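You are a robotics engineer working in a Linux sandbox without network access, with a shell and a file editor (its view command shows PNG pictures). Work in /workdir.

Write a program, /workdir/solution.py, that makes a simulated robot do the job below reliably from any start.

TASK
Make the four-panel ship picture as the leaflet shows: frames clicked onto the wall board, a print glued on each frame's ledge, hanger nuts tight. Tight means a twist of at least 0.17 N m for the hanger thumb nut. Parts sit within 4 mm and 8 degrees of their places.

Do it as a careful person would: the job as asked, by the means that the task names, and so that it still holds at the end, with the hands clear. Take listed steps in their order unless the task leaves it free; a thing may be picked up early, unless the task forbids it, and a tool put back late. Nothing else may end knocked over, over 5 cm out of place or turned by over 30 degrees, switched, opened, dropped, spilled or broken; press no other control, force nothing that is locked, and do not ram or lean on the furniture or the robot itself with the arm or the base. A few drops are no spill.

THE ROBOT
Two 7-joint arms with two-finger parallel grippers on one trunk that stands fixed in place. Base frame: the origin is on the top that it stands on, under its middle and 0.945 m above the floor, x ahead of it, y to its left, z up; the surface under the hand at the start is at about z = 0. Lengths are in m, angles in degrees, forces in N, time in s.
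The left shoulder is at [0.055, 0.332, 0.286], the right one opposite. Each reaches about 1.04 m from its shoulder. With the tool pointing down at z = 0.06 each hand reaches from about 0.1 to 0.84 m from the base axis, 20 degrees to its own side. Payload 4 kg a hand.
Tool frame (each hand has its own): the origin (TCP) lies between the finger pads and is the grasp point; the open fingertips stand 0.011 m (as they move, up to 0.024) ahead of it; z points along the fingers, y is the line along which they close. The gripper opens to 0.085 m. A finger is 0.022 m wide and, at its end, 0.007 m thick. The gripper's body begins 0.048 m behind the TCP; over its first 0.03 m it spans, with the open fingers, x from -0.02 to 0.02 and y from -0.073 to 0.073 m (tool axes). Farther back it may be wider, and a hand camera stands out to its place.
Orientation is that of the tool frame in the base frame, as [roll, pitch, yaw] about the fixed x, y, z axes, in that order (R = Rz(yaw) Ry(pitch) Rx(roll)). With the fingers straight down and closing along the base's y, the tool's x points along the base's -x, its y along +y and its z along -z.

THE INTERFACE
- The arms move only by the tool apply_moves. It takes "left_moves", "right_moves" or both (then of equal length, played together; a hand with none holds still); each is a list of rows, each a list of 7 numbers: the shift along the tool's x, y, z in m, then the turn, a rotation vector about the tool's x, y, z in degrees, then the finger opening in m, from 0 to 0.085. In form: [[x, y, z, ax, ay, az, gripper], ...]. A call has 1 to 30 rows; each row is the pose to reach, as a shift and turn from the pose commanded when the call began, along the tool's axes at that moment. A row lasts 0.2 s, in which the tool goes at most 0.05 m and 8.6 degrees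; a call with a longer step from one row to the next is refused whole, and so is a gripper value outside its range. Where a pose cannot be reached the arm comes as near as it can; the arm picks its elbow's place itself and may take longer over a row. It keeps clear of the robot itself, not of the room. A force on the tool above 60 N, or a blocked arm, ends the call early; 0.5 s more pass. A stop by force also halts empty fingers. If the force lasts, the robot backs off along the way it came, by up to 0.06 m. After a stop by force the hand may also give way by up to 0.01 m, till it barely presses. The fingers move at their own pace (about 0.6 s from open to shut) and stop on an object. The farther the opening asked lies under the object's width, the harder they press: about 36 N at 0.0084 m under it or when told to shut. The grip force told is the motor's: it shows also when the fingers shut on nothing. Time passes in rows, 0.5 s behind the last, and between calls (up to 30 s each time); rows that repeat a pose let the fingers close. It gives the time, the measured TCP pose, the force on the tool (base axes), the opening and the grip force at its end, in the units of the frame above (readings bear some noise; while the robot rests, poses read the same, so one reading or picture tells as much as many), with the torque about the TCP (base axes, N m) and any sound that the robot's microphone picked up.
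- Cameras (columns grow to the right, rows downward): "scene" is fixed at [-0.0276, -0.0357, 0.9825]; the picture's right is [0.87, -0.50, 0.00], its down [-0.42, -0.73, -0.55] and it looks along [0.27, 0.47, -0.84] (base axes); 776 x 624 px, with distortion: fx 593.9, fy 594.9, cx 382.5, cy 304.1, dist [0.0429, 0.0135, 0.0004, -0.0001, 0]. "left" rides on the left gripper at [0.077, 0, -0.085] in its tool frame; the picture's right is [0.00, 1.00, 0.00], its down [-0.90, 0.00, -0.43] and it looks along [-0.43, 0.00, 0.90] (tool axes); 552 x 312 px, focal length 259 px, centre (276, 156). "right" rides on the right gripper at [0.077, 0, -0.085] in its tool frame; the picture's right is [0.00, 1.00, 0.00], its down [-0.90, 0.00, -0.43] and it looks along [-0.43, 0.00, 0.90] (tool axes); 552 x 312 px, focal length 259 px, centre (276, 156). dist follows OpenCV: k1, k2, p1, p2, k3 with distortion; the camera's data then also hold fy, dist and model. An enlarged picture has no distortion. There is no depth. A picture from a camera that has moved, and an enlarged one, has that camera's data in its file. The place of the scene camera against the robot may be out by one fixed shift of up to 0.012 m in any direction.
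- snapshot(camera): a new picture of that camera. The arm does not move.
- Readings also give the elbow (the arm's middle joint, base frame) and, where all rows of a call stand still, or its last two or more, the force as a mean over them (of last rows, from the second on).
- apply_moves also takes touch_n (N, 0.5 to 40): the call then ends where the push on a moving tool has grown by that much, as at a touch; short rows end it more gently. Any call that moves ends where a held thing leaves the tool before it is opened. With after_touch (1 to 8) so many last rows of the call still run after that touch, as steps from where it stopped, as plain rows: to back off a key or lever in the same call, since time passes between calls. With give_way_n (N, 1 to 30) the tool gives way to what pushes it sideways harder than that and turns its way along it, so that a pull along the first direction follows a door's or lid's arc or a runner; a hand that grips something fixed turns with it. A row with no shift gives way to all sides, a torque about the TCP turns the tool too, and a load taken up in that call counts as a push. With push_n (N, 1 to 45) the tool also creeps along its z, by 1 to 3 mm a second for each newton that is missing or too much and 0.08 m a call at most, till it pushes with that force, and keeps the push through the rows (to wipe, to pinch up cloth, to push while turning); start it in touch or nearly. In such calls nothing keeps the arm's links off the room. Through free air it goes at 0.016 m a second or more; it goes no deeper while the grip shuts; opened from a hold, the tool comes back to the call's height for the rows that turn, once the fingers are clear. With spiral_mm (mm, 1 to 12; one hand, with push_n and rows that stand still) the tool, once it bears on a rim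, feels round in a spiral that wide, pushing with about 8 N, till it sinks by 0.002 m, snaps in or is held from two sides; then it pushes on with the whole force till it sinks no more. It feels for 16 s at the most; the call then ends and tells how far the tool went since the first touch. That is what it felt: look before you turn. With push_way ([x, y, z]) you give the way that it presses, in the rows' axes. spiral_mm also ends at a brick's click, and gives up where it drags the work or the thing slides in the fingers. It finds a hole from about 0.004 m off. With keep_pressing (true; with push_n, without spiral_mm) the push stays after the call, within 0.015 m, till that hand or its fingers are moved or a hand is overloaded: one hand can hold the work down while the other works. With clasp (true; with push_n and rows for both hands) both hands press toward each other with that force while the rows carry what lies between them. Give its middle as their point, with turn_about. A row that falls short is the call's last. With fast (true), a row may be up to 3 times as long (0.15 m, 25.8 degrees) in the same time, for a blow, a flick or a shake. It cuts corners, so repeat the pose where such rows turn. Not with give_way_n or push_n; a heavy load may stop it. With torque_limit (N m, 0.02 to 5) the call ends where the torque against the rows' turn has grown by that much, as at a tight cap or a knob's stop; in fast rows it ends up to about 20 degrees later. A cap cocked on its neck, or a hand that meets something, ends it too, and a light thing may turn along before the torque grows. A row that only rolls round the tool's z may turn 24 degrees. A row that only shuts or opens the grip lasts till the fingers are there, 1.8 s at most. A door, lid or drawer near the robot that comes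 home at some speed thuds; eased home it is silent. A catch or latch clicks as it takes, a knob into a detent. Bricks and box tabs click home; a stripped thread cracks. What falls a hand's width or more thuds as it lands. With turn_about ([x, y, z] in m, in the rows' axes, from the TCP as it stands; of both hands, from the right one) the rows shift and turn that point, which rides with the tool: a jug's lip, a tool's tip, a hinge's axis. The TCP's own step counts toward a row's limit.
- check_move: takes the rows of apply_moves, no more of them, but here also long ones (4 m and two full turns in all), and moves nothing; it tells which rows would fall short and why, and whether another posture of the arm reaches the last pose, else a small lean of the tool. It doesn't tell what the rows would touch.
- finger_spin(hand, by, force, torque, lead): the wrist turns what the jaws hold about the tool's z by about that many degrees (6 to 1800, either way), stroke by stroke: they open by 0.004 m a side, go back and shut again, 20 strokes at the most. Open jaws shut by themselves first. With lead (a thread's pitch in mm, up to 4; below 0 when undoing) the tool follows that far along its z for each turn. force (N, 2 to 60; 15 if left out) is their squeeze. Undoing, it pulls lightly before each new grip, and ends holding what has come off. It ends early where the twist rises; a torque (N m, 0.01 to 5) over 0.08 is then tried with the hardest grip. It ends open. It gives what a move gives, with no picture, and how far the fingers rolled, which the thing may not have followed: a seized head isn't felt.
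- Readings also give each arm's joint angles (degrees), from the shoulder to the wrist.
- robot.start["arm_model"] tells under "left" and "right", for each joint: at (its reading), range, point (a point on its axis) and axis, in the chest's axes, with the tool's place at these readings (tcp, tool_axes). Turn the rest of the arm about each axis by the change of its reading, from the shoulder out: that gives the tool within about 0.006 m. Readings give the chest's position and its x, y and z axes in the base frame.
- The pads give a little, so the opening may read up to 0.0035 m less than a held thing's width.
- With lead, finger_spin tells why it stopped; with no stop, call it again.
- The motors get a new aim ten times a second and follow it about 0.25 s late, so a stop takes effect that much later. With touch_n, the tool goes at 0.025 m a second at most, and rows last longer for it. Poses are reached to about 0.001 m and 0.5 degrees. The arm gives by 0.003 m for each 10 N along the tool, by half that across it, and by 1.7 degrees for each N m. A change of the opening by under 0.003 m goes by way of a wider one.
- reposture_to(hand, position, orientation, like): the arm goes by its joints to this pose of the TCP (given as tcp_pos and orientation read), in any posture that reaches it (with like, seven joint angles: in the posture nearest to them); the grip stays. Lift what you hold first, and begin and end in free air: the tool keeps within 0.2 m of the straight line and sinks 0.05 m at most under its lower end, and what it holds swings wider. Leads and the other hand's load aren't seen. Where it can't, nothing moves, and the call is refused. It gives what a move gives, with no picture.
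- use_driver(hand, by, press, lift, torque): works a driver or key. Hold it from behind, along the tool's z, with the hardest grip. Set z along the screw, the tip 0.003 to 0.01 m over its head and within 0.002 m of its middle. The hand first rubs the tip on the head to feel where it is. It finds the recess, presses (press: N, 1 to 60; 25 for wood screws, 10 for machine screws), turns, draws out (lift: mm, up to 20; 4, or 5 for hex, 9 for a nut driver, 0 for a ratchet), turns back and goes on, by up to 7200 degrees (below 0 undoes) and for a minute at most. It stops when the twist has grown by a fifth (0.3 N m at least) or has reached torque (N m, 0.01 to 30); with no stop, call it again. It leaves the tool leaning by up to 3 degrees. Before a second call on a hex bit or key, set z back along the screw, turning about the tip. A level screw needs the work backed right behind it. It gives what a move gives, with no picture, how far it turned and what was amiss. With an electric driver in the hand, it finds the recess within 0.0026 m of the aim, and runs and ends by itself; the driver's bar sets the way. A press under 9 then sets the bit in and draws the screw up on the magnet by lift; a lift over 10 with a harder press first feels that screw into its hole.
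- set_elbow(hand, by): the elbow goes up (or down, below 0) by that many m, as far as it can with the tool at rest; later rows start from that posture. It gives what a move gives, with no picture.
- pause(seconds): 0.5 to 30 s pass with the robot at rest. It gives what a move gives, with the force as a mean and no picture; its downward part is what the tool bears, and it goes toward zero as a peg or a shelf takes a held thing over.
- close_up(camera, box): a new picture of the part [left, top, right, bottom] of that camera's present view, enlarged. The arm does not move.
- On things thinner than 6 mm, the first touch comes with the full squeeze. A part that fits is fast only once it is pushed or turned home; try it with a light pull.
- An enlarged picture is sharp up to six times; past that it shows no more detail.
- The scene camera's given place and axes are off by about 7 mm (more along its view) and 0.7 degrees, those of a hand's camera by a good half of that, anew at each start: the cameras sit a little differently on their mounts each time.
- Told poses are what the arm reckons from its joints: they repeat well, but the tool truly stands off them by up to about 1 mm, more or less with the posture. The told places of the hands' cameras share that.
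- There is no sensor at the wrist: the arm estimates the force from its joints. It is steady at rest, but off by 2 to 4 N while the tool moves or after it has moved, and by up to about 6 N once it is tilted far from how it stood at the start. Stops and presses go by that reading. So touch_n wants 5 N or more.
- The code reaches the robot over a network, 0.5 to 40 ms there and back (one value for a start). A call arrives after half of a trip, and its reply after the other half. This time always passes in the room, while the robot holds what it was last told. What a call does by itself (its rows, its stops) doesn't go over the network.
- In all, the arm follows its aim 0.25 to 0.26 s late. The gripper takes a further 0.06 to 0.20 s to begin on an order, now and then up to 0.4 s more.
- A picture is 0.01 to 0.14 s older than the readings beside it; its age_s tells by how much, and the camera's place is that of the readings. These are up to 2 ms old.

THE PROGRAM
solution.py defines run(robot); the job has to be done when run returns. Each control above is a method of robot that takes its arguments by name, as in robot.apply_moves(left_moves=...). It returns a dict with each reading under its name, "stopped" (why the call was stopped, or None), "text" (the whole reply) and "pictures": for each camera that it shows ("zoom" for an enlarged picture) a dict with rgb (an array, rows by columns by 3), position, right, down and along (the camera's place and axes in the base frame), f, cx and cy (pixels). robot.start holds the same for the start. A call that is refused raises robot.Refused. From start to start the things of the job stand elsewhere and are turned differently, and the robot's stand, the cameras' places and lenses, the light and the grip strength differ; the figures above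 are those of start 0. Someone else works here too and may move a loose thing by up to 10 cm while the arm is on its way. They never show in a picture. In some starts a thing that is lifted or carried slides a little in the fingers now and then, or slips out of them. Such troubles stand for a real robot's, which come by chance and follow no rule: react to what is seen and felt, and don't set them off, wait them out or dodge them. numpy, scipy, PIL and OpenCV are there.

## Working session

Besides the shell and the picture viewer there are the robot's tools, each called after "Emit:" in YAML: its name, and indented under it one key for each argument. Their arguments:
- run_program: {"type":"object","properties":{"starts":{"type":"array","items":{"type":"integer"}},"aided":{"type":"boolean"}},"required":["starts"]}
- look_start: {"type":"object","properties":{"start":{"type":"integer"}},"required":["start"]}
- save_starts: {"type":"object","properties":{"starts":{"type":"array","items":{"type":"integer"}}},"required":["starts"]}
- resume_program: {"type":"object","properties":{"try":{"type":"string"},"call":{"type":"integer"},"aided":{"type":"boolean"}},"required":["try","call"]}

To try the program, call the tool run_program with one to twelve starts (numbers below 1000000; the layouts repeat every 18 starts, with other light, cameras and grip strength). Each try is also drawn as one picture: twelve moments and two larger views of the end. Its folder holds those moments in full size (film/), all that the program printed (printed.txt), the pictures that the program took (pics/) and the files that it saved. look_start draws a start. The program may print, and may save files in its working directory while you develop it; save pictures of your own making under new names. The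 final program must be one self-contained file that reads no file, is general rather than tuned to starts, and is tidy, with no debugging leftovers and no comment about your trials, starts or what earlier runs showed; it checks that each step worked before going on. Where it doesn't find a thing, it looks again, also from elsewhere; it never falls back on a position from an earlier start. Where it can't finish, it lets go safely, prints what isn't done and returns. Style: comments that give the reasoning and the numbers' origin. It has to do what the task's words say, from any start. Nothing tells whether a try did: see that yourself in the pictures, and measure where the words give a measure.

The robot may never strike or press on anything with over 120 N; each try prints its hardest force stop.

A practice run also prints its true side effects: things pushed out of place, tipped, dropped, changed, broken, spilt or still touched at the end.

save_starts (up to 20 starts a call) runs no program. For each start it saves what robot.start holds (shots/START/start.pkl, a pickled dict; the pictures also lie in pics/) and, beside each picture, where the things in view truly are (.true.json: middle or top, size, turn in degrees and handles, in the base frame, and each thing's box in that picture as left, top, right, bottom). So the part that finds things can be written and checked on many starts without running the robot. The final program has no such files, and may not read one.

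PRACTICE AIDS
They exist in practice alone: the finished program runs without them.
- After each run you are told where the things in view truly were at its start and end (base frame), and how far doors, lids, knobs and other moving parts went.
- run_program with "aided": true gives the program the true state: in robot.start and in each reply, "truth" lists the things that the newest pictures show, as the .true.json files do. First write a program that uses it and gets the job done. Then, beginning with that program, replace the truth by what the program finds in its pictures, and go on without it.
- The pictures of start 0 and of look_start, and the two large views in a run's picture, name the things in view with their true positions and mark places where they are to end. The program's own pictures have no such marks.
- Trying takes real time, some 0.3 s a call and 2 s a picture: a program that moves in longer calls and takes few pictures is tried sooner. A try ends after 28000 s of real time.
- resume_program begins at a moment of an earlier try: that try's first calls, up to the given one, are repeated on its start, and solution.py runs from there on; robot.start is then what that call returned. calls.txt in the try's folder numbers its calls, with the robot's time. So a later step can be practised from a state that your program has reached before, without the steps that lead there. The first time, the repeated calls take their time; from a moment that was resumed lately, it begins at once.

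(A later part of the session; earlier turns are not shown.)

View /workdir/v/m.png

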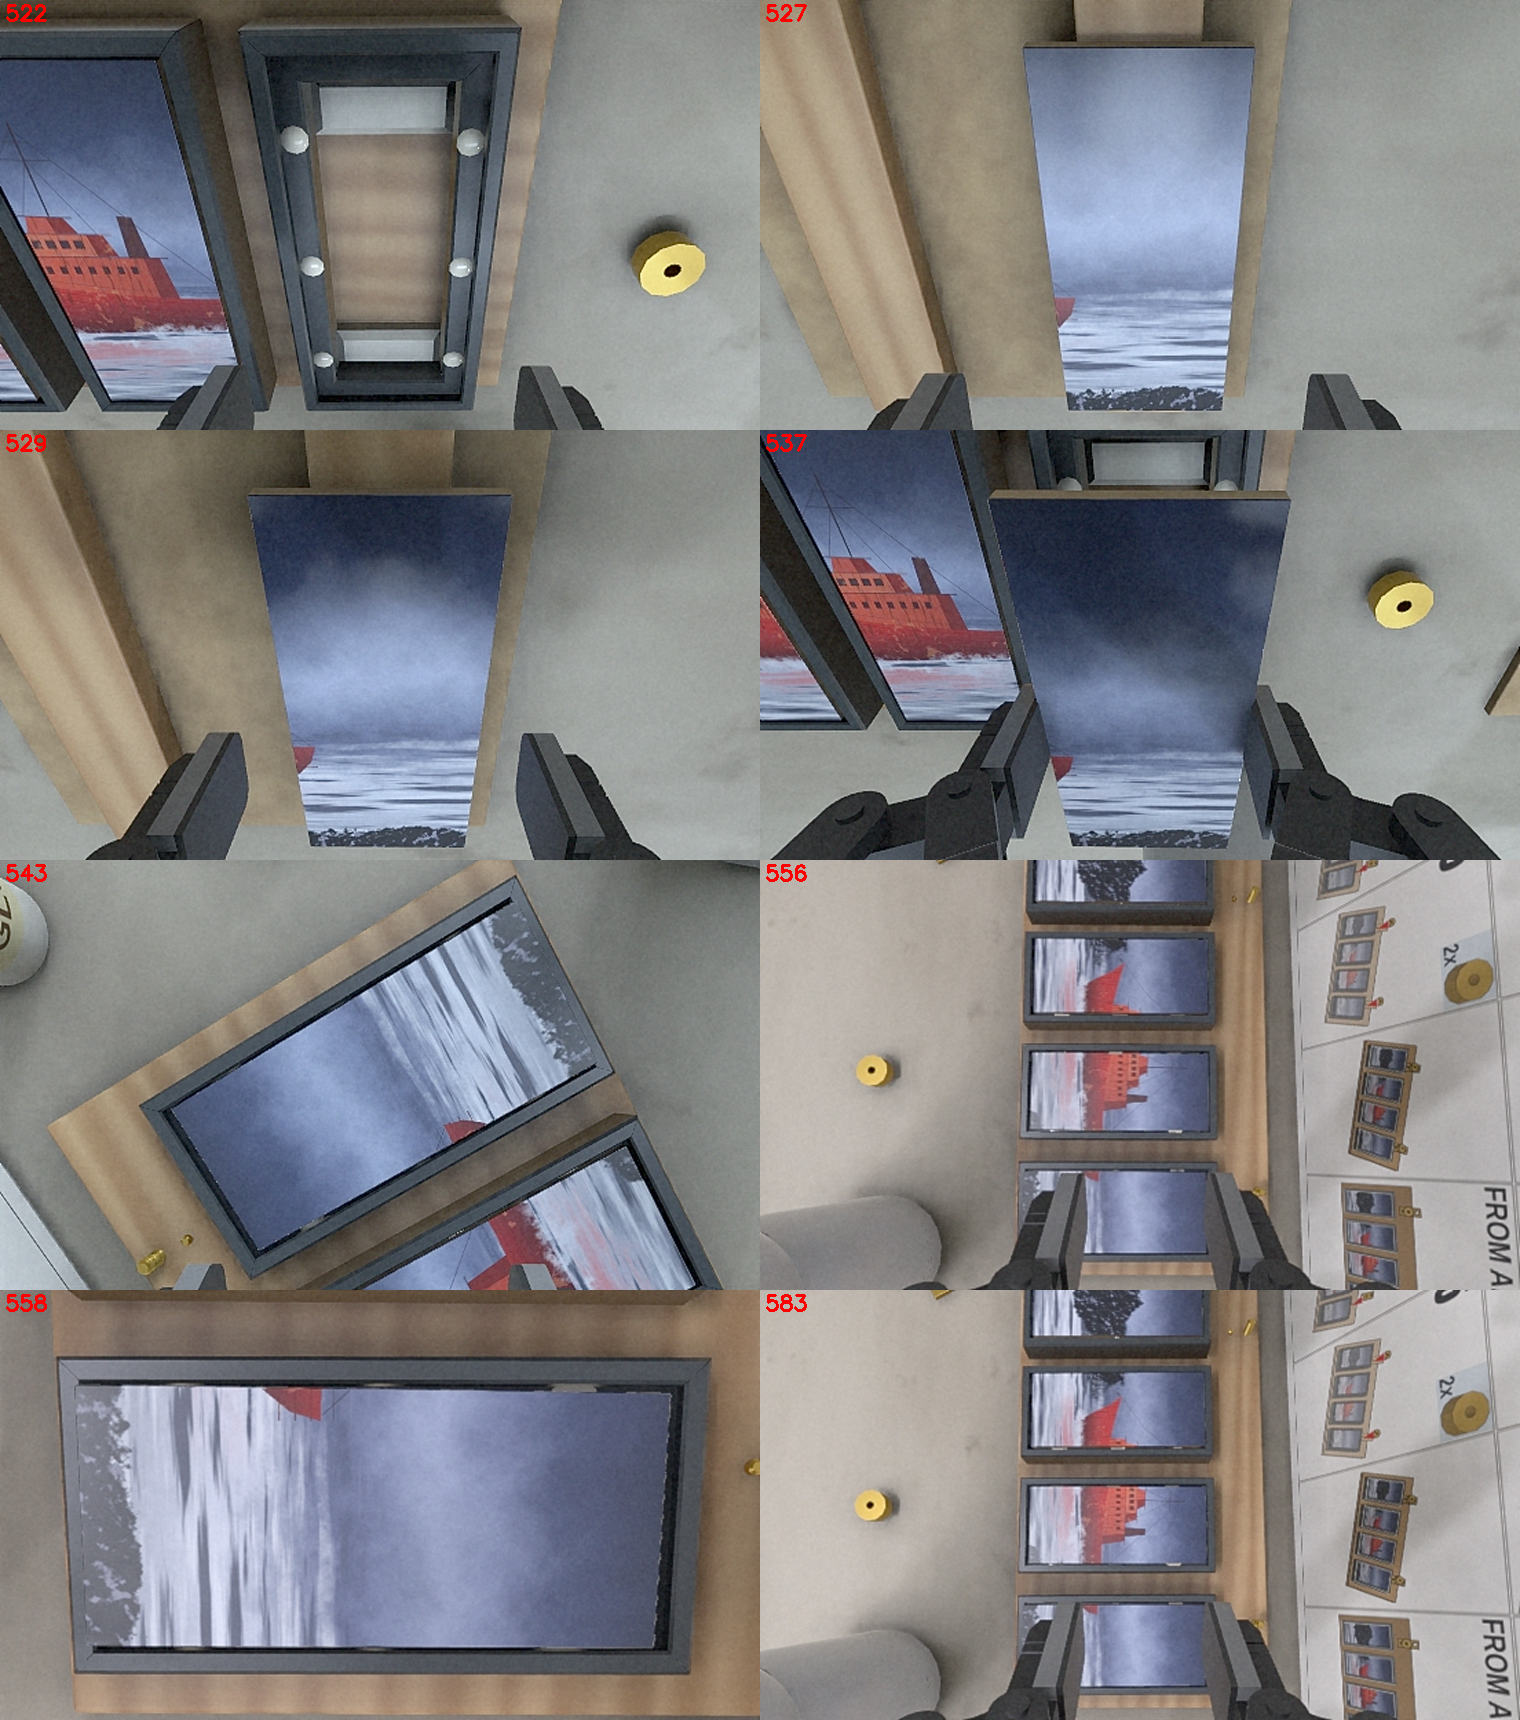

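```bash
cd /workdir; for r in runs/042_start*; do echo $r $(grep -h "feel high" $r/log.txt | awk '{print $3}' | tr '\n' ' '); done; grep -h "on board" runs/042_start*/log.txt | cut -c1-420 | head -14
```

```text
runs/042_start198 -0.3 -0.1 -0.1 -0.3 -0.4 -0.2 -0.4 -0.5 -0.0 0.1 -0.0 -0.0 0.1 -0.2 -0.0 -0.0
runs/042_start199 -0.3 -0.3 -0.1 -0.1 -0.5 -0.6 -0.5 -0.5 -0.5 -0.2 -0.3 -0.2 -0.1 -0.4 -0.3 0.2 -0.4 -0.5
runs/042_start202 0.3 0.1 0.2 0.2 0.1 -0.2 0.0 0.3 -0.2 -0.2 0.1 -0.1
runs/042_start204 -0.7 -0.6 -0.3 -0.7 -0.1 0.1 0.0 0.0 0.1 0.0 0.1 -0.2 -0.7 -0.6 -0.5 -0.7 -0.7 -0.3
runs/042_start205 -1.1 -0.9 -1.0 -0.9 -0.0 -0.2 0.1 -0.1 -0.3 -0.4 -0.2 -0.5 -0.2 0.0 -0.1 -0.1 -1.0 -0.4
runs/042_start206 0.2 -0.0 0.1 0.2 -0.2 -0.2 -0.2 -0.1 -0.4 -0.4 -0.5 -0.3 -0.8 -0.7 -0.9 -0.8
runs/042_start208 -0.3 -0.5 -0.3 -0.4 -0.4 -0.3 -0.3 -0.3 -0.3 -0.2 -0.2 -0.2 -0.2 -0.3 -0.2 -0.4 -0.5 -0.3
runs/042_start209 -0.5 -0.4 -0.1 -0.3 -0.4 -0.1 -0.1 -0.3 -0.2 -0.4 -0.3 -0.3 -0.2 -0.1 -0.1 -0.0 -0.3 -0.1
runs/042_start210 3.5 2.5 4.0 3.5 2.4 3.9 3.6 2.4 4.1 3.5 2.5 2.7 3.7 -0.1 0.5 0.5 0.0 -0.4 -0.5 -0.5 -0.2 0.7 0.7 0.8 0.5 -0.3 -0.1
runs/042_start212 -0.6 -0.8 -0.7 -0.7 -0.7 -1.0 -0.8 -0.7 -0.6 -0.5 -0.6 -0.5 -0.7 -0.5 -0.9 -0.6 -0.8 -0.8
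runs/042_start213 -0.4 -0.2 -0.3 -0.3 -0.2 -0.3 -0.2 -0.3 -0.3 -0.4 -0.5 -0.4 -0.5 -0.2 -0.3 -0.5 0.2 -0.2
runs/042_start214 -0.1 -0.7 -0.5 -0.3 -0.3 -0.4 -0.4 -0.0 -0.4 -0.4 -0.2 -0.4 -0.4 -0.5 -0.4 -0.2 -0.5 -0.5
    ~on board: [('rock', -134, -18, 34, 0, 0), ('bow', -45, -17, 34, 0, 0), ('stern', 45, -18, 34, 0, 0), ('wave', 133, -19, 34, 0, 0), ('box', -45, -18, 25, 0, 0), ('box', 133, -18, 25, -180, 0), ('box', -134, -18, 25, 0, 0), ('box', 44, -18, 25, -180, 0)]
    ~on board: [('rock', -133, -18, 34, 0, 0), ('bow', -44, -18, 34, 0, 0), ('stern', 45, -18, 34, 0, 0), ('wave', 134, -18, 34, 0, 0), ('wall', 121, 94, 16, -1, 0), ('wall', -119, 94, 16, -1, 0), ('box', -133, -18, 25, 0, 0), ('box', 45, -18, 25, -180, 0), ('box', -44, -18, 25, -180, 0), ('box', 134, -18, 25, -180, 0), ('thumb', -119, 90, 25, 31, 0), ('thumb', 121, 90, 25, -117, 0)]
    ~on board: [('rock', -134, -18, 34, 1, 0), ('bow', -45, -18, 34, 0, 0), ('stern', 44, -18, 34, 0, 0), ('box', -45, -18, 25, 0, 0), ('box', 44, -18, 25, 0, 0), ('box', -134, -18, 25, -180, 0), ('box', 133, -18, 25, -180, 0)]
    ~on board: [('rock', -134, -17, 34, 0, 0), ('bow', -44, -18, 34, 0, 0), ('stern', 45, -17, 34, 0, 1), ('wave', 133, -17, 34, 0, 0), ('wall', -120, 95, 16, 0, 0), ('wall', 120, 94, 16, 0, 0), ('box', -44, -17, 25, 0, 0), ('box', 45, -18, 25, -180, 0), ('box', -133, -17, 25, 0, 0), ('box', 134, -18, 25, -180, 0), ('thumb', -120, 91, 25, -90, 0), ('thumb', 120, 90, 25, 152, 0)]
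    ~on board: [('rock', -135, -18, 34, 0, 0), ('bow', -45, -18, 34, 0, 1), ('stern', 45, -17, 34, 0, 0), ('wave', 133, -18, 34, 0, 0), ('wall', 120, 94, 16, -1, 0), ('wall', -122, 94, 16, 0, 0), ('box', -134, -17, 25, -180, 0), ('box', 44, -17, 25, -180, 0), ('box', -45, -18, 25, 0, 0), ('box', 133, -18, 25, -180, 0), ('thumb', -121, 90, 25, -8, 0), ('thumb', 119, 91, 25, -9, 0)]
    ~on board: [('rock', -133, -18, 34, 0, 0), ('bow', -44, -19, 34, 0, 0), ('stern', 44, -18, 34, 0, 0), ('wave', 134, -18, 34, 0, 0), ('box', -133, -18, 25, 0, 0), ('box', 134, -18, 25, 0, 0), ('box', -44, -18, 25, 0, 0), ('box', 45, -18, 25, -180, 0)]
    ~on board: [('rock', -134, -20, 34, 0, 0), ('bow', -45, -19, 34, 1, 0), ('stern', 45, -17, 34, 0, 0), ('wave', 133, -17, 34, 0, 0), ('wall', 119, 95, 16, 0, 0), ('wall', -121, 93, 16, 0, 0), ('box', -134, -19, 25, 0, 0), ('box', 44, -18, 25, 0, 0), ('box', -45, -19, 25, 0, 0), ('box', 133, -17, 25, 0, 0), ('thumb', -121, 89, 25, 96, 0), ('thumb', 119, 90, 25, 154, 0)]
    ~on board: [('rock', -134, -18, 34, -1, 0), ('bow', -45, -18, 34, 0, 0), ('stern', 44, -18, 34, 0, 0), ('wave', 134, -18, 34, 0, 0), ('wall', 120, 94, 16, 0, 0), ('wall', -120, 93, 16, 0, 0), ('box', -133, -19, 25, -180, 0), ('box', 45, -18, 25, 0, 0), ('box', -44, -18, 25, -180, 0), ('box', 134, -17, 25, 0, 0), ('thumb', -120, 90, 25, -157, 0), ('thumb', 120, 91, 25, -99, 0)]
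    ~on board: [('rock', -133, -18, 36, 0, 3), ('bow', -44, -18, 34, 0, 0), ('stern', 45, -17, 34, 1, 0), ('wave', 134, -17, 34, 0, 0), ('wall', 119, 95, 16, 2, 0), ('wall', -120, 92, 16, 1, 0), ('box', -133, -19, 25, -180, 0), ('box', 45, -18, 25, 0, 0), ('box', -44, -18, 25, 0, 0), ('box', 134, -17, 25, 0, 0), ('thumb', 119, 91, 25, -35, 0), ('thumb', -121, 89, 25, -36, 0)]
    ~on board: [('rock', -134, -18, 34, 0, 0), ('bow', -45, -18, 34, 0, 0), ('stern', 44, -17, 34, 0, 0), ('wave', 134, -17, 34, 0, 0), ('wall', 120, 94, 16, -1, 0), ('wall', -120, 94, 16, -1, 0), ('box', -134, -17, 25, 0, 0), ('box', 44, -18, 25, 0, 0), ('box', -45, -18, 25, 0, 0), ('box', 133, -18, 25, 0, 0), ('thumb', 119, 90, 25, 155, 0), ('thumb', -120, 90, 25, 157, 0)]
    ~on board: [('rock', -133, -17, 34, 0, 0), ('bow', -44, -18, 34, 0, 0), ('stern', 44, -18, 34, -1, 0), ('wave', 134, -18, 34, 0, 0), ('wall', -120, 94, 16, -1, 0), ('wall', 121, 93, 16, -2, 0), ('box', -133, -17, 25, 0, 0), ('box', 44, -18, 25, -180, 0), ('box', -45, -18, 25, 0, 0), ('box', 134, -18, 25, 0, 0), ('thumb', -120, 90, 25, -122, 0), ('thumb', 120, 90, 25, 29, 0)]
    ~on board: [('rock', -133, -18, 34, 0, 0), ('bow', -45, -19, 34, 0, 0), ('stern', 44, -17, 34, 0, 0), ('wave', 133, -18, 34, 0, 0), ('wall', -121, 94, 16, 0, 0), ('wall', 119, 95, 16, 0, 0), ('box', -134, -18, 25, 0, 0), ('box', 44, -18, 25, -180, 0), ('box', -45, -18, 25, -180, 0), ('box', 133, -18, 25, -180, 0), ('thumb', -120, 90, 25, -52, 0), ('thumb', 120, 90, 25, 124, 0)]
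```

```bash
cd /workdir; cat src/40_vision.py
```

```text
# ---------------------------------------------------------------- reading pictures

def nudge(step):
    """Pose of a shift and a rotation vector, six numbers."""
    return pose_of(step[:3], cv2.Rodrigues(np.radians(step[3:]))[0])


def level_axes(pose):
    """A thing's own axes as rows, the most upright one last."""
    return np.roll(np.eye(3), np.abs(pose[2, :3]).argmax() + 1, 1)


# How far a fit may be expected to change a pose: shifts along and turns about those axes.
SLIDING = np.array([0.01, 0.01, 0, 0, 0, 10])
RESTING = np.array([0.01, 0.01, 0.001, 2, 2, 10])  # the camera's own error is allowed for
LOOSE = np.array([0.01, 0.01, 0.01, 10, 10, 10])


def finger_boxes(tool, opening):
    """Boxes (pose, size) round the pads and their links, with 3 mm to spare."""
    half, tip = opening / 2, tip_ahead(opening)
    return [(tool @ shift(0, side * y, z), size) for side in (1, -1) for y, z, size in (
        (half + 0.005, tip - 0.025, (0.028, 0.015, 0.056)), (half + 0.022, tip - 0.065, (0.04, 0.055, 0.06)))]


class Match:
    """Points on a thing's edges, and the lines in one picture that they were found on."""

    def __init__(self, view, points, weights, pixels, across, scale):
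        self.view, self.points, self.weights, self.pixels, self.across = view, points, weights, pixels, across
        self.scale = scale  # pixels a metre

    def misses(self, pose, mount=None):
        return ((self.view.pixels(carry(pose, self.points), mount) - self.pixels) * self.across).sum(1)

    def errors(self, pose, mount=None):
        """Weighted misses, less what is let off.

        The arm's own error shifts a whole picture by some 0.3 mm, and by as much a thing seems to swell or
        shrink, as the light picks out the one or the other edge of its chamfers.
        """
        errors = self.misses(pose, mount) * self.weights
        slopes = np.c_[self.across, np.ones(len(errors))] * self.weights[:, None] * 0.0003 * self.scale
        slip = np.linalg.solve(slopes.T @ slopes + np.eye(3), slopes.T @ errors)
        return np.r_[errors - slopes @ slip, slip]


# share is that of the thing's edges that were found at the pose; merit also weighs how strong they are.
Fit = namedtuple("Fit", "matches pose share merit", defaults=([], None, 0.0, 0.0))


def best_of(fits):
    return max(fits, key=lambda fit: fit.merit, default=Fit())


def adjust(matches, pose, freedom):
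    """The pose near the given one that fits the matches best."""
    def errors(step):
        moved = pose @ nudge(step * freedom)
        return np.concatenate([step] + [m.errors(moved) for m in matches])

    return pose @ nudge(least_squares(errors, np.zeros(6), method="lm").x * freedom)


class View:
    """A picture of a hand camera."""

    def __init__(self, picture, arm):
        self.rgb = picture["rgb"].astype(np.float32)
        axes = Rotation.from_matrix(np.column_stack([picture[k] for k in ("right", "down", "along")]))
        self.told = pose_of(picture["position"], axes.as_matrix())
        self.focal, self.centre = picture["f"], np.array([picture["cx"], picture["cy"]]) - 0.5
        self.arm, self.tool = arm, self.told @ inverse(CAMERA)
        self.fingers = finger_boxes(self.tool, arm.opening)
        self.load = [] if arm.held is None else [(self.tool @ arm.held.pose, arm.held.size + 0.006)]

    @property
    def eye(self):
        return (self.told @ self.arm.mount)[:3, 3]

    def pixels(self, points, mount=None):
        seen = carry(inverse(self.told @ (self.arm.mount if mount is None else mount)), points)
        return self.centre + self.focal * seen[..., :2] / np.maximum(seen[..., 2:], 1e-3)

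    def sample(self, image, pixels):
        pixels = pixels.astype(np.float32)
        return cv2.remap(image, pixels[..., 0], pixels[..., 1], cv2.INTER_LINEAR, borderMode=cv2.BORDER_REPLICATE)

    def shows(self, points, things=()):
        """Whether points are in the picture, and hidden neither by the hand nor by the things."""
        pixels = self.pixels(points)
        shown = ((pixels > 2) & (pixels < np.array(self.rgb.shape[1::-1]) - 3)).all(-1)
        for pose, size in self.fingers + self.load + [(t.pose, t.size - 0.001) for t in things]:
            eye = carry(inverse(pose), self.eye)
            way = carry(inverse(pose), points) - eye + 1e-9
            a, b = ((side * np.array(size) / 2 - eye) / way for side in (-1, 1))
            shown &= np.maximum(np.minimum(a, b).max(-1), 0) > np.minimum(np.maximum(a, b).min(-1), 1)
        return shown

    def hues(self, rgb):
        """Red - green, green - blue and brightness, all against the bench's colour."""
        rgb = (rgb + 4) / self.arm.tint
        bright = rgb.mean(-1)
        return (rgb[..., 0] - rgb[..., 1]) / bright, (rgb[..., 1] - rgb[..., 2]) / bright, bright

    def colours(self, points):
        return self.hues(self.sample(self.rgb, self.pixels(points)))

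    def plan(self, z, step, things=()):
        """A level grid of points over the bench, and which of them show something else than the things."""
        x, y = np.meshgrid(np.arange(-0.08, 0.66, step), self.eye[1] + np.arange(-0.4, 0.4, step))
        points = np.dstack([x, y, np.full(x.shape, z)])
        return points, self.shows(self.eye + (points - self.eye) * self.eye[2] / (self.eye[2] - z), things)

    def bench_colour(self):
        """The commonest hue at the bench's height is the bench's own."""
        points, shown = self.plan(0, 0.008)
        rgb = self.sample(self.rgb, self.pixels(points))[shown] + 4
        hue = np.diff(np.log(rgb))
        count = (norm(hue[:, None] - hue[None, ::11]) < 0.03).sum(0)
        return np.median(rgb[norm(hue - hue[::11][count.argmax()]) < 0.04], 0)

    def candidates(self, kind, things):
        """(contrast, pose) wherever a patch of the kind's shape and colour stands out, best first."""
        step = np.clip(kind.radius / 20, 0.0016, 0.005)
        points, shown = self.plan(kind.rests_at + kind.loops[0][1], step, things)
        rating = kind.colour(*self.colours(points))
        rating = np.where(shown, rating, np.median(rating[shown])).astype(np.float32)
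        half = int((kind.radius + 0.012) / step) + 1
        rating = cv2.copyMakeBorder(rating, *[half] * 4, cv2.BORDER_CONSTANT, value=float(np.median(rating)))
        yaws = np.arange(0, kind.period, np.clip(np.degrees(1.2 * step / kind.radius), 1.5, 15))
        contrast = []
        for yaw in yaws:
            patch = np.zeros((2 * half + 1, 2 * half + 1), np.uint8)
            for i, (corners, _, _) in sorted(enumerate(kind.loops), key=lambda l: -np.ptp(l[1][0])):
                outline = np.int32((corners @ turn("z", yaw)[:2, :2].T / step + half) * 16)
                cv2.fillPoly(patch, [outline], int(i == 0), shift=4)
            around = cv2.dilate(patch, np.ones((3, 3)), iterations=int(0.008 / step) + 1) - patch
            template = np.float32(patch / patch.sum() - around / around.sum())
            contrast.append(cv2.matchTemplate(rating, template, cv2.TM_CCORR))
        best = np.max(contrast, 0)
        peaks = np.argwhere((best == ndimage.maximum_filter(best, int(kind.size[:2].min() / step))) & (best > 0.3))
        return sorted(((best[i, j], flat(*points[i, j, :2], kind.rests_at + kind.size[2] / 2,
                                         yaws[np.argmax([c[i, j] for c in contrast])]))
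                       for i, j in peaks), key=lambda c: -c[0])

    def edges(self, kind, pose, things):
        """Points, directions and worth of the thing's edges that show, in its own frame."""
        edges = kind.edges(carry(inverse(pose), self.eye), self.focal)
        shown = self.shows(carry(pose, edges[0]), things)
        return [each[shown] for each in edges]

    def profiles(self, kind, pose, reach, things):
        """Samples across the thing's visible edges, as far as reach to each side.

        Gives the edge points as a Match, the offsets in pixels and the contrast at each of them.
        """
        points, tangents, worth = self.edges(kind, pose, things)
        if len(points) < 12:
            raise Trouble("the %s is not in sight" % kind.name)
        pixels = self.pixels(carry(pose, points))
        along = self.pixels(carry(pose, points + 1e-4 * tangents)) - pixels
        across = along[:, ::-1] * [1, -1] / norm(along)[:, None]
        scale = self.focal / np.median(norm(carry(pose, points) - self.eye))
        step = max(reach * scale / 15, 0.25)
        blur = max(min(step, kind.blur * scale), 0.8)
        fine = int(np.ceil(step / blur))  # samples a step; the strongest around a step stands for it
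        offsets = np.arange(-15 * fine, 15 * fine + 1) * step / fine
        colours = self.sample(cv2.GaussianBlur(self.rgb, (0, 0), blur),
                              pixels[:, None] + offsets[:, None] * across[:, None])
        colours = ndimage.gaussian_filter1d(colours, 0.5 / step, axis=1, mode="nearest") if step < 1 else colours
        contrast = norm(np.gradient(colours, step / fine / blur, axis=1)) / (colours.mean((1, 2))[:, None] + 40)
        if kind is PRINT and reach > 0.004:  # waves and the rest's rim look like its ends: go by where the blue begins
            blue = np.gradient(printed(*self.hues(colours)), step / fine / blur, axis=1)
            contrast = 0.04 * np.tanh(contrast / 0.1) + 0.3 * np.maximum(blue, 0)
        contrast = ndimage.maximum_filter1d(contrast, int(1.5 * fine) | 1, axis=1)
        return Match(self, points, worth, pixels, across, scale), offsets[::fine], contrast[:, ::fine]

    def search(self, kind, pose, reach, freedom, things, plane, rivals):
        """Tries all shifts and turns within reach, which does not get caught on single wrong edges.

        It runs along the first two rows of plane, in the thing's frame, and about the third; or else in the
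        level and in depth. Gives the best pose, and up to so many rivals: a frame's rim and ledge also fit
        fairly well on one another.
        """
        sight, deep = carry(inverse(pose), self.eye), plane is None and freedom[:3].min() > RESTING[2]
        axes = level_axes(pose) if plane is None else plane
        steps = np.c_[np.vstack([axes[:2], 0 * UP, 3 * sight / norm(sight)]),
                      np.outer([0, 0, np.degrees(1 / kind.radius), 0], axes[2])] * (freedom > 0) * reach / 9
        grid = np.array(list(itertools.product(range(-9, 10), range(-9, 10), range(-5, 6),
                                               range(-3, 4) if deep else [0])), np.float32)
        match, offsets, contrast = self.profiles(kind, pose, 1.5 * reach, things)
        few = np.arange(0, len(contrast), len(contrast) // 150 + 1)
        slopes = np.float32([match.misses(pose @ nudge(s))[few] for s in steps] / (offsets[1] - offsets[0]))
        index = np.clip(np.rint(grid @ slopes).astype(np.int32) + 15, 0, 30)
        score = np.tanh(contrast / 0.08)[few, index] @ np.sqrt(match.weights[few]) * (1 - 0.002 * norm(grid))
        poses, enough = [], 0.88 * score.max()
        while len(poses) < rivals + 1 and score.max() >= enough:
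            best = grid[score.argmax()]
            poses.append(pose @ nudge(best @ steps))
            score[norm((grid - best)[:, :2] @ steps[:2, :3]) < max(0.003, reach / 3)] = -1
        if reach / 3 < max(0.001, 1.5 / match.scale):
            return poses
        return [self.search(kind, pose, reach / 3, freedom, things, plane, 0)[0] for pose in poses]

    def refine(self, kind, pose, freedom, things):
        """Each point goes to the clearest edge close by, and outliers count less and less."""
        for reach in (0.004, 0.002, 0.001, 0.0005):
            match, offsets, contrast = self.profiles(kind, pose, reach, things)
            left, middle, right = contrast[:, :-2], contrast[:, 1:-1], contrast[:, 2:]
            clear = np.tanh(middle / 0.07) * (middle > left) * (middle >= right)
            near = 1 / (1 + (4 * offsets[1:-1] / offsets[-1]) ** 2)
            at = np.arange(len(clear)), (clear * near).argmax(1)
            bend = np.minimum(left - 2 * middle + right, -1e-9)[at]
            found = offsets[1:-1][at[1]] + (offsets[1] - offsets[0]) * np.clip((left - right)[at] / bend / 2, -1, 1)
            match.pixels = match.pixels + found[:, None] * match.across
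            # Neighbouring points err together: a picture counts as 30 of them, each good to half a pixel.
            worth = match.weights
            match.weights = worth * clear[at] * near[at[1]] * 2 * np.sqrt(30 / max(worth.sum(), 60))
            pose = adjust([match], pose, freedom)
        close = np.abs(match.misses(pose)) < max(1.25, 0.00025 * match.scale)  # the chamfers leave that much doubt
        good = close & (clear[at] > 0) & (middle[at] > kind.faintest)
        # Short edges tell as much as long ones: a point counts the less, the more others run the same way.
        worth = worth / ((match.across @ match.across.T) ** 2 @ worth + 0.05 * worth.sum())
        return Fit([match], pose, *np.average([good, good * np.tanh(middle[at] / 0.15)], 1, worth))

    def match(self, kind, pose, reach, freedom=LOOSE, things=(), plane=None):
        """The Fit of a thing's edges, within reach of where the pose has them."""
        freedom = (freedom.reshape(2, 3) @ level_axes(pose)).ravel()
        freedom[5] *= not isinstance(kind, Round)  # its turn does not show
        guesses = self.search(kind, pose, reach, freedom, things, plane, 2)
        return best_of(self.refine(kind, guess, freedom, things) for guess in guesses)

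    @cached_property
    def features(self):
        """Pixels that can be told again in other pictures, and their looks."""
        grey = cv2.cvtColor(np.uint8(255 * (self.rgb / 255) ** 0.6), cv2.COLOR_RGB2GRAY)  # the prints are dark
        keys, looks = cv2.SIFT_create(contrastThreshold=0.015, enable_precise_upscale=True).detectAndCompute(grey, None)
        return np.reshape([key.pt for key in keys], (-1, 2)), looks if keys else np.zeros((0, 128), np.float32)

    def marks(self, pose):
        """The features on the print that lies there, as points in its own frame, and their looks."""
        pixels, looks = self.features
        camera = inverse(pose) @ self.told @ self.arm.mount
        rays = np.c_[pixels - self.centre, np.full(len(pixels), self.focal)] @ camera[:3, :3].T
        points = camera[:3, 3] + rays * (PRINT.size[2] / 2 - camera[2, 3]) / rays[:, 2:]
        on_it = (np.abs(points[:, :2]) < PRINT.size[:2] / 2 - 0.003).all(1) & self.shows(carry(pose, points))
        return points[on_it], looks[on_it]

    def trace(self, marks):
        """Finds a print by the marks of its picture, however it lies. Gives the match and the pose."""
        pixels, looks = self.features
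        pairs = [(points[best.queryIdx], pixels[best.trainIdx])
                 for points, known in marks if len(points) and len(pixels) > 1
                 for best, second in cv2.BFMatcher().knnMatch(known, looks, 2) if best.distance < 0.8 * second.distance]
        if len(pairs) < 10:
            raise Trouble("the print's picture does not show")
        points, pixels = (np.array(each) for each in zip(*pairs))
        mapping, agree = cv2.findHomography(points[:, :2], pixels, cv2.RANSAC, 2.5, maxIters=10000)
        agree = [] if mapping is None else agree.ravel() > 0
        points, pixels = points[agree], pixels[agree]
        if len(np.unique(np.rint(pixels / 4), axis=0)) < 8:
            raise Trouble("too little of the print's picture shows")
        rays = (pixels - self.centre) / self.focal
        _, axis, place = cv2.solvePnP(points, rays, np.eye(3), None, flags=cv2.SOLVEPNP_SQPNP)
        pose = self.told @ self.arm.mount @ pose_of(place.ravel(), cv2.Rodrigues(axis)[0])
        # A point is as good as two edges that cross; like these, all of them count as 30.
        match = Match(self, points.repeat(2, 0), np.full(2 * len(points), np.sqrt(30 / max(len(points), 30))),
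                      pixels.repeat(2, 0), np.tile(np.eye(2), (len(points), 1)), self.focal / norm(place.ravel()))
        if np.abs(match.misses(pose)).mean() > 1.5:
            raise Trouble("the print's marks do not agree")
        return match, pose

    def locate(self, thing, pose, reach, freedom=LOOSE, things=(), plane=None):
        """Like match, but a print whose picture is known is found by that, and what is out of sight fits nothing."""
        try:
            if not thing.traceable:
                return self.match(thing.kind, pose, reach, freedom, things, plane)
            marks, pose = self.trace(thing.marks)
            matches = [marks] + self.match(thing.kind, pose, 0.001, LOOSE / 10, things).matches
            return Fit(matches, adjust(matches, pose, LOOSE), 1.0, 1.0)
        except Trouble:
            return Fit(pose=pose)

    def motif(self, pose):
        """Which print lies there, and its pose with y to the sky, which is smoother and darker than the sea."""
        x, y = np.meshgrid(np.linspace(-0.025, 0.025, 13), np.linspace(-0.06, 0.06, 30))
        red, yellow, bright = self.colours(carry(pose, np.dstack([x, y, np.full(x.shape, 0.0025)])))
        red, blue = red * bright, -yellow * bright  # glare adds white, which leaves these as they are
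        surf = np.abs(np.diff(bright, 2, axis=0)) * bright[1:-1]
        if surf[:10].mean() < surf[-10:].mean():
            pose, blue = pose @ turn("z", 180), blue[::-1]
        # The ship covers 34 % of the stern print and 12 % of the bow print. The middle of the wave print
        # is as blue as its sky, that of the rock print a third as blue.
        sky = np.median(blue[19:])
        ship, grey = (red > 0.3 * sky).mean(), np.median(blue[10:17]) < 0.7 * sky
        return ("stern" if ship > 0.22 else "bow" if ship > 0.05 else "rock" if grey else "wave") + " print", pose

    def dabs(self, pose):
        """How many white dabs show on the long ledges of the frame that lies there."""
        x, y = np.meshgrid((-0.0265, 0.0265), np.arange(-0.066, 0.066, 0.001))
        points = carry(pose, np.dstack([x, y, np.full(x.shape, 0.008)]))
        bright = self.colours(points)[2]
        white = (bright - ndimage.grey_opening(bright, (16, 1)) > 0.25) & self.shows(points)
        return ndimage.label(ndimage.binary_opening(white, np.ones((4, 1))), [[0, 1, 0]] * 3)[1]
```

```bash
cd /workdir; cat src/15_parts.py; cat runs/046_start220/pics/537_zoom.json; cat dev/k.py | head -50; ls shots | tr '\n' ' '
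```

```text
# ---------------------------------------------------------------- the parts

def rectangle(width, length, x=0.0, y=0.0):
    return np.array([[-1, -1], [1, -1], [1, 1], [-1, 1]]) * [width / 2, length / 2] + [x, y]


def circle(diameter, x=0.0, y=0.0, corners=20):
    angle = np.linspace(0, 2 * np.pi, corners, endpoint=False)
    return np.c_[np.cos(angle), np.sin(angle)] * diameter / 2 + [x, y]


def ramp(value, low, high):
    return np.clip((value - low) / (high - low), 0, 1)


class Kind:
    """A sort of thing: its box, its edges and its colour.

    loops are (corners, top, foot), heights over the underside; the first is the outline, the others are of
    another colour; steps are loops within one colour. A hole's corners run clockwise. foot is None where only
    the top edge shows. colour rates pixels by (red - green) and (green - blue), both as parts of the brightness,
    and by the brightness; the bench is (0, 0, 1). The thing looks the same every period degrees.
    """

    def __init__(self, name, size, period=180, colour=None, loops=(), steps=(), rests_at=0.0,
                 faintest=0.02, blur=0.0003):
        self.name, self.size, self.period, self.colour = name, np.array(size), period, colour
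        self.loops = loops or [(rectangle(*size[:2]), size[2], 0.0)]
        self.discs = [self.loops[0], *steps]
        self.rests_at = rests_at  # height of its underside as it is laid out
        self.faintest = faintest  # the least contrast that counts as an edge
        self.blur = blur  # the most that a search may blur it: close edges bear little, grain and pictures need much
        self.radius = norm(self.size[:2]) / 2
        samples = []  # points on the edges; the edge's direction; the way to the side face's other edge
        for corners, top, foot in [*self.loops, *steps]:
            for a, b in zip(corners, np.roll(corners, -1, 0)):
                along = np.r_[b - a, 0] / norm(b - a)
                count = int(norm(b - a) / np.clip(self.radius / 20, 0.0015, 0.005)) + 1
                for part in (np.arange(count) + 1) / (count + 1):
                    for z, other in [(top, top)] if foot is None else [(top, foot), (foot, top)]:
                        samples.append([[*(a + part * (b - a)), z - size[2] / 2], along, UP * (other - z)])
        self.points, self.tangents, self.sides = np.swapaxes(samples, 0, 1)

    def rise(self, pose):
        """How high its middle is over what it lies on; the measure that stands most nearly upright counts."""
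        return self.size[np.abs(pose[2, :3]).argmax()] / 2

    def edges(self, eye, focal):
        """Points, directions and worth of the edges seen from eye. The two of a thin side face run together."""
        sight = eye - self.points
        facing = (np.cross(self.tangents, UP) * sight).sum(1) / norm(sight)
        side = facing * norm(self.sides) * focal / norm(sight)  # its width in pixels
        seen = (side > 0.6) | (self.sides[:, 2] <= 0)
        return self.points[seen], self.tangents[seen], np.where((side > 0.6) & (side < 2.5), 0.25, 1)[seen]


class Knob(Kind):
    """A thing of stacked discs that may be seen from any side; its last loop is the bore."""

    def edges(self, eye, focal):
        sight = self.points + np.arange(0.0005, 0.03, 0.001)[:, None, None] * (eye - self.points) / norm(eye)
        out, up = norm(sight[..., :2]), sight[..., 2] + self.size[2] / 2
        inside = [(out < 0.96 * norm(corners[0])) & (foot < up) & (up < top) for corners, top, foot in self.discs]
        seen = ~np.any(inside, (0, 1))
        return self.points[seen], self.tangents[seen], np.ones(seen.sum())


class Round(Kind):
    """A thing of upright round pieces, each given by its y and the (radius, height) of its corners."""

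    def __init__(self, name, size, pieces, colour=None, loops=()):
        super().__init__(name, size, 1, colour, loops, blur=0.01)
        angle = np.radians(np.arange(0, 360, 10))
        outward = np.c_[np.cos(angle), np.sin(angle), 0 * angle]
        self.skins = []  # grids of points and their normals
        for y, piece in pieces:
            piece, rings = np.array(piece) - [0, size[2] / 2], []
            slopes = np.r_[-np.pi / 2, -np.arctan2(*np.diff(piece, axis=0).T), np.pi / 2]
            for i, corner in enumerate(piece):
                rings += [(*corner, slope) for slope in np.linspace(slopes[i], slopes[i + 1], 4)]
                if i + 1 < len(piece):
                    count = int(norm(piece[i + 1] - corner) / 0.002)
                    rings += [(*p, slopes[i + 1]) for p in np.linspace(corner, piece[i + 1], count + 2)[1:-1]]
            radius, z, slope = np.array(rings).T[:, :, None, None]
            self.skins.append((radius * outward + z * UP + [0, y, 0], np.cos(slope) * outward + np.sin(slope) * UP))

    def edges(self, eye, focal):
        """Its outline is where the skin turns away from the eye."""
        points, tangents = [], []
        for skin, normals in self.skins:
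            facing = (normals * (eye - skin)).sum(-1)
            turns = (facing * np.roll(facing, 1, 1) < 0) | (facing * np.vstack([facing[:1], facing[:-1]]) < 0)
            points.append(skin[turns])
            tangents.append(np.cross(normals[turns], eye - skin[turns]))
        points, tangents = np.vstack(points), np.vstack(tangents)
        sight = points + np.arange(0.005, 0.1, 0.005)[:, None, None] * (eye - points) / norm(eye - points)[:, None]
        inside = (norm(sight[..., :2]) < self.size[0] / 2 - 0.002) & (np.abs(sight[..., 2] + 0.023) < 0.037)
        seen = ~inside.any(0)  # the body hides what lies behind it
        return points[seen], tangents[seen] / norm(tangents[seen])[:, None], np.ones(seen.sum())


def wooden(red, yellow, bright):
    return ramp(red + yellow, 0.1, 0.26)


def brassy(red, yellow, bright):
    return ramp(yellow, 0.22, 0.45)


def printed(red, yellow, bright):
    """The prints are blue all over, but for the red ship."""
    return np.maximum(ramp(-yellow, 0.03, 0.13), ramp(red - yellow, 0.1, 0.3))


# All sizes are measured on the parts; a frame's outline lies under a chamfer of 1.5 mm. The board's x runs
# along its row of frames, its y to the edge with the studs; each frame clicks over two clips.
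SLOTS = (np.arange(4) - 1.5) * 0.089
SLOT_Y = -0.018
CLIPS = list(itertools.product(SLOTS, (SLOT_Y - 0.0505, SLOT_Y + 0.0505)))
STUDS = (-0.12, 0.12)
STUD_Y = 0.0905
BOARD = Kind("board", (0.37, 0.2, 0.014), 360, wooden,
             [(rectangle(0.37, 0.2), 0.014, 0.0)] + [(rectangle(0.0443, 0.0183, *at), 0.0197, 0.014) for at in CLIPS],
             faintest=0.035, blur=0.01)  # its grain has faint edges everywhere
FRAME = Kind("frame", (0.073, 0.148, 0.022), 180, lambda red, yellow, bright: ramp(-red - yellow, 0.06, 0.24),
             [(rectangle(0.073, 0.148), 0.0205, 0.0), (rectangle(0.045, 0.12)[::-1], 0.017, 0.0)],
             [(rectangle(0.061, 0.136)[::-1], 0.022, 0.017)])
# On the board, the clips hide the foot of a frame's window. Their own edges, unlike the rim's, have no doubles.
MOUNTED_FRAME = Kind("frame", FRAME.size, 180, FRAME.colour, [FRAME.loops[0], (*FRAME.loops[1][:2], None)]
                     + [(rectangle(0.0443, 0.0183, 0, y), 0.0057, None) for y in (-0.0505, 0.0505)])
PRINT = Kind("print", (0.058, 0.133, 0.005), 180, printed, rests_at=0.018, blur=0.01)
PRINT_BACK = Kind("print", PRINT.size, 180, wooden, rests_at=0.01, blur=0.01)  # one that has fallen on its face
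HANGER = Kind("hanger", (0.022, 0.052, 0.004), 360, brassy, [(rectangle(0.0214, 0.0514), 0.004, 0.0)] + [
    (circle(d + 0.0002, 0, y)[::-1], 0.004, 0.0) for d, y in ((0.009, 0.017), (0.0075, -0.004), (0.0056, -0.018))])
NUT = Knob("nut", (0.025, 0.025, 0.014), 30, brassy,  # a head on a collar
           [(circle(0.0252, corners=12), 0.014, 0.004), (circle(0.0065)[::-1], 0.014, 0.0)],
           [(circle(0.0135), 0.004, 0.0)])
BOTTLE = Round("glue bottle", (0.038, 0.038, 0.125),
               [(0, [(0.0165, 0), (0.019, 0.003), (0.019, 0.072), (0.0165, 0.079), (0.011, 0.085)]),
                (0, [(0.0099, 0.0857), (0.0099, 0.0955), (0.0041, 0.1), (0.0015, 0.126)])],
               lambda red, yellow, bright: ramp(-yellow, 0.15, 0.33),  # it is found by its violet cap
               [(circle(0.019), 0.095, None), (circle(0.038), 0.075, 0.0)])
STUD = Round("stud", (0.006, 0.032, 0.016),  # with the pin beside it
             [(0, [(0.003, 0), (0.003, 0.0148), (0.0018, 0.016)]),
              (-0.014, [(0.002, 0), (0.002, 0.003), (0.0012, 0.0038)])])
HANGER_REST = Kind("hanger rest", (0.024, 0.15, 0.01), 180, wooden, blur=0.01)
PRINT_REST = Kind("print rest", (0.082, 0.157, 0.008), 180, wooden)  # the share of its base under one print
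LEAFLET = Kind("leaflet", (0.3, 0.42, 0.002), blur=0.01)
LEAFLET_FOOT = Kind("leaflet", (0.03, 0.42, 0.006), 180,  # the white strip along its lower edge
                    lambda red, yellow, bright: ramp(-red - yellow, 0.02, 0.09) * ramp(bright, 0.6, 0.9))
LEAN = turn("y", -62) @ shift(0.15)  # from the middle of the leaflet's foot to that of its sheet


class Thing:
    """Something on the bench; its pose is that of the middle of its box."""

    def __init__(self, kind, pose, name=None):
        self.kind, self.pose, self.size, self.name = kind, pose, kind.size, name or kind.name
        self.doubtful = kind in (HANGER, PRINT)  # needs a close look; from afar their ends look alike
        self.eyes = []  # where it was looked at from: a look that is repeated is taken from elsewhere
        self.snags = []  # where fingertips were stopped on their way to it
        self.motifs = Counter()  # of a print: how many views showed which
        self.marks = []  # of a print: points of its picture, and their looks, from each close view

    def identify(self, view, votes=1):
        """Names a print after what most views of it have shown, and turns its pose to have y to the sky."""
        if self.kind is PRINT and not self.marks:
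            motif, self.pose = view.motif(self.pose)
            self.motifs[motif] += votes
            self.name = self.motifs.most_common(1)[0][0]

    def learn(self, view):
        if self.kind is PRINT and len(self.marks) < 3:
            self.marks.append(view.marks(self.pose))

    @property
    def traceable(self):
        return self.kind is PRINT and bool(self.marks)

    @property
    def foot(self):
        return self.pose[2, 3] - self.kind.rise(self.pose)

    @property
    def top(self):
        return self.pose[2, 3] + self.kind.rise(self.pose)
{"position": [0.3428, 0.3671, 0.1721], "right": [-0.0081, -1.0, 0.0018], "down": [-0.7931, 0.0075, 0.609], "along": [-0.609, 0.0035, -0.7931], "f": 320.9, "cx": 289.0, "cy": 147.3, "age_s": 0.053}# k.py run n n n : show logged views with the kind's model drawn where it was expected
exec(open('/workdir/dev/data.py').read())
d=glob.glob('/workdir/runs/%s*'%sys.argv[1])[0]; ims=[]
NAMES={k.name:k for k in(BOARD,FRAME,PRINT,HANGER,NUT,BOTTLE)}
def view(d,n):
    k=loadk('%s/k%04d_v.pkl'%(d,n)); a=FA(None); a.mount=k['mount']; a.tint=k['tint']; a.opening=k['opening']; a.held=None; v=View(k['pic'],a); v.k=k; return v
if __name__=='__main__':
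    for n in sys.argv[2:]:
        v=view(d,int(n.strip('p'))); ims.append(draw(v,NAMES[v.k['kind']],v.k['pose'],sc=700/v.rgb.shape[1]) if v.k['kind'] and 'p' not in n else cv2.resize(v.rgb,None,fx=700/v.rgb.shape[1],fy=700/v.rgb.shape[1],interpolation=cv2.INTER_CUBIC))
    show(ims,cols=2)
0 1 10 11 12 13 14 15 16 17 2 3 4 5 6 7 8 9 
```

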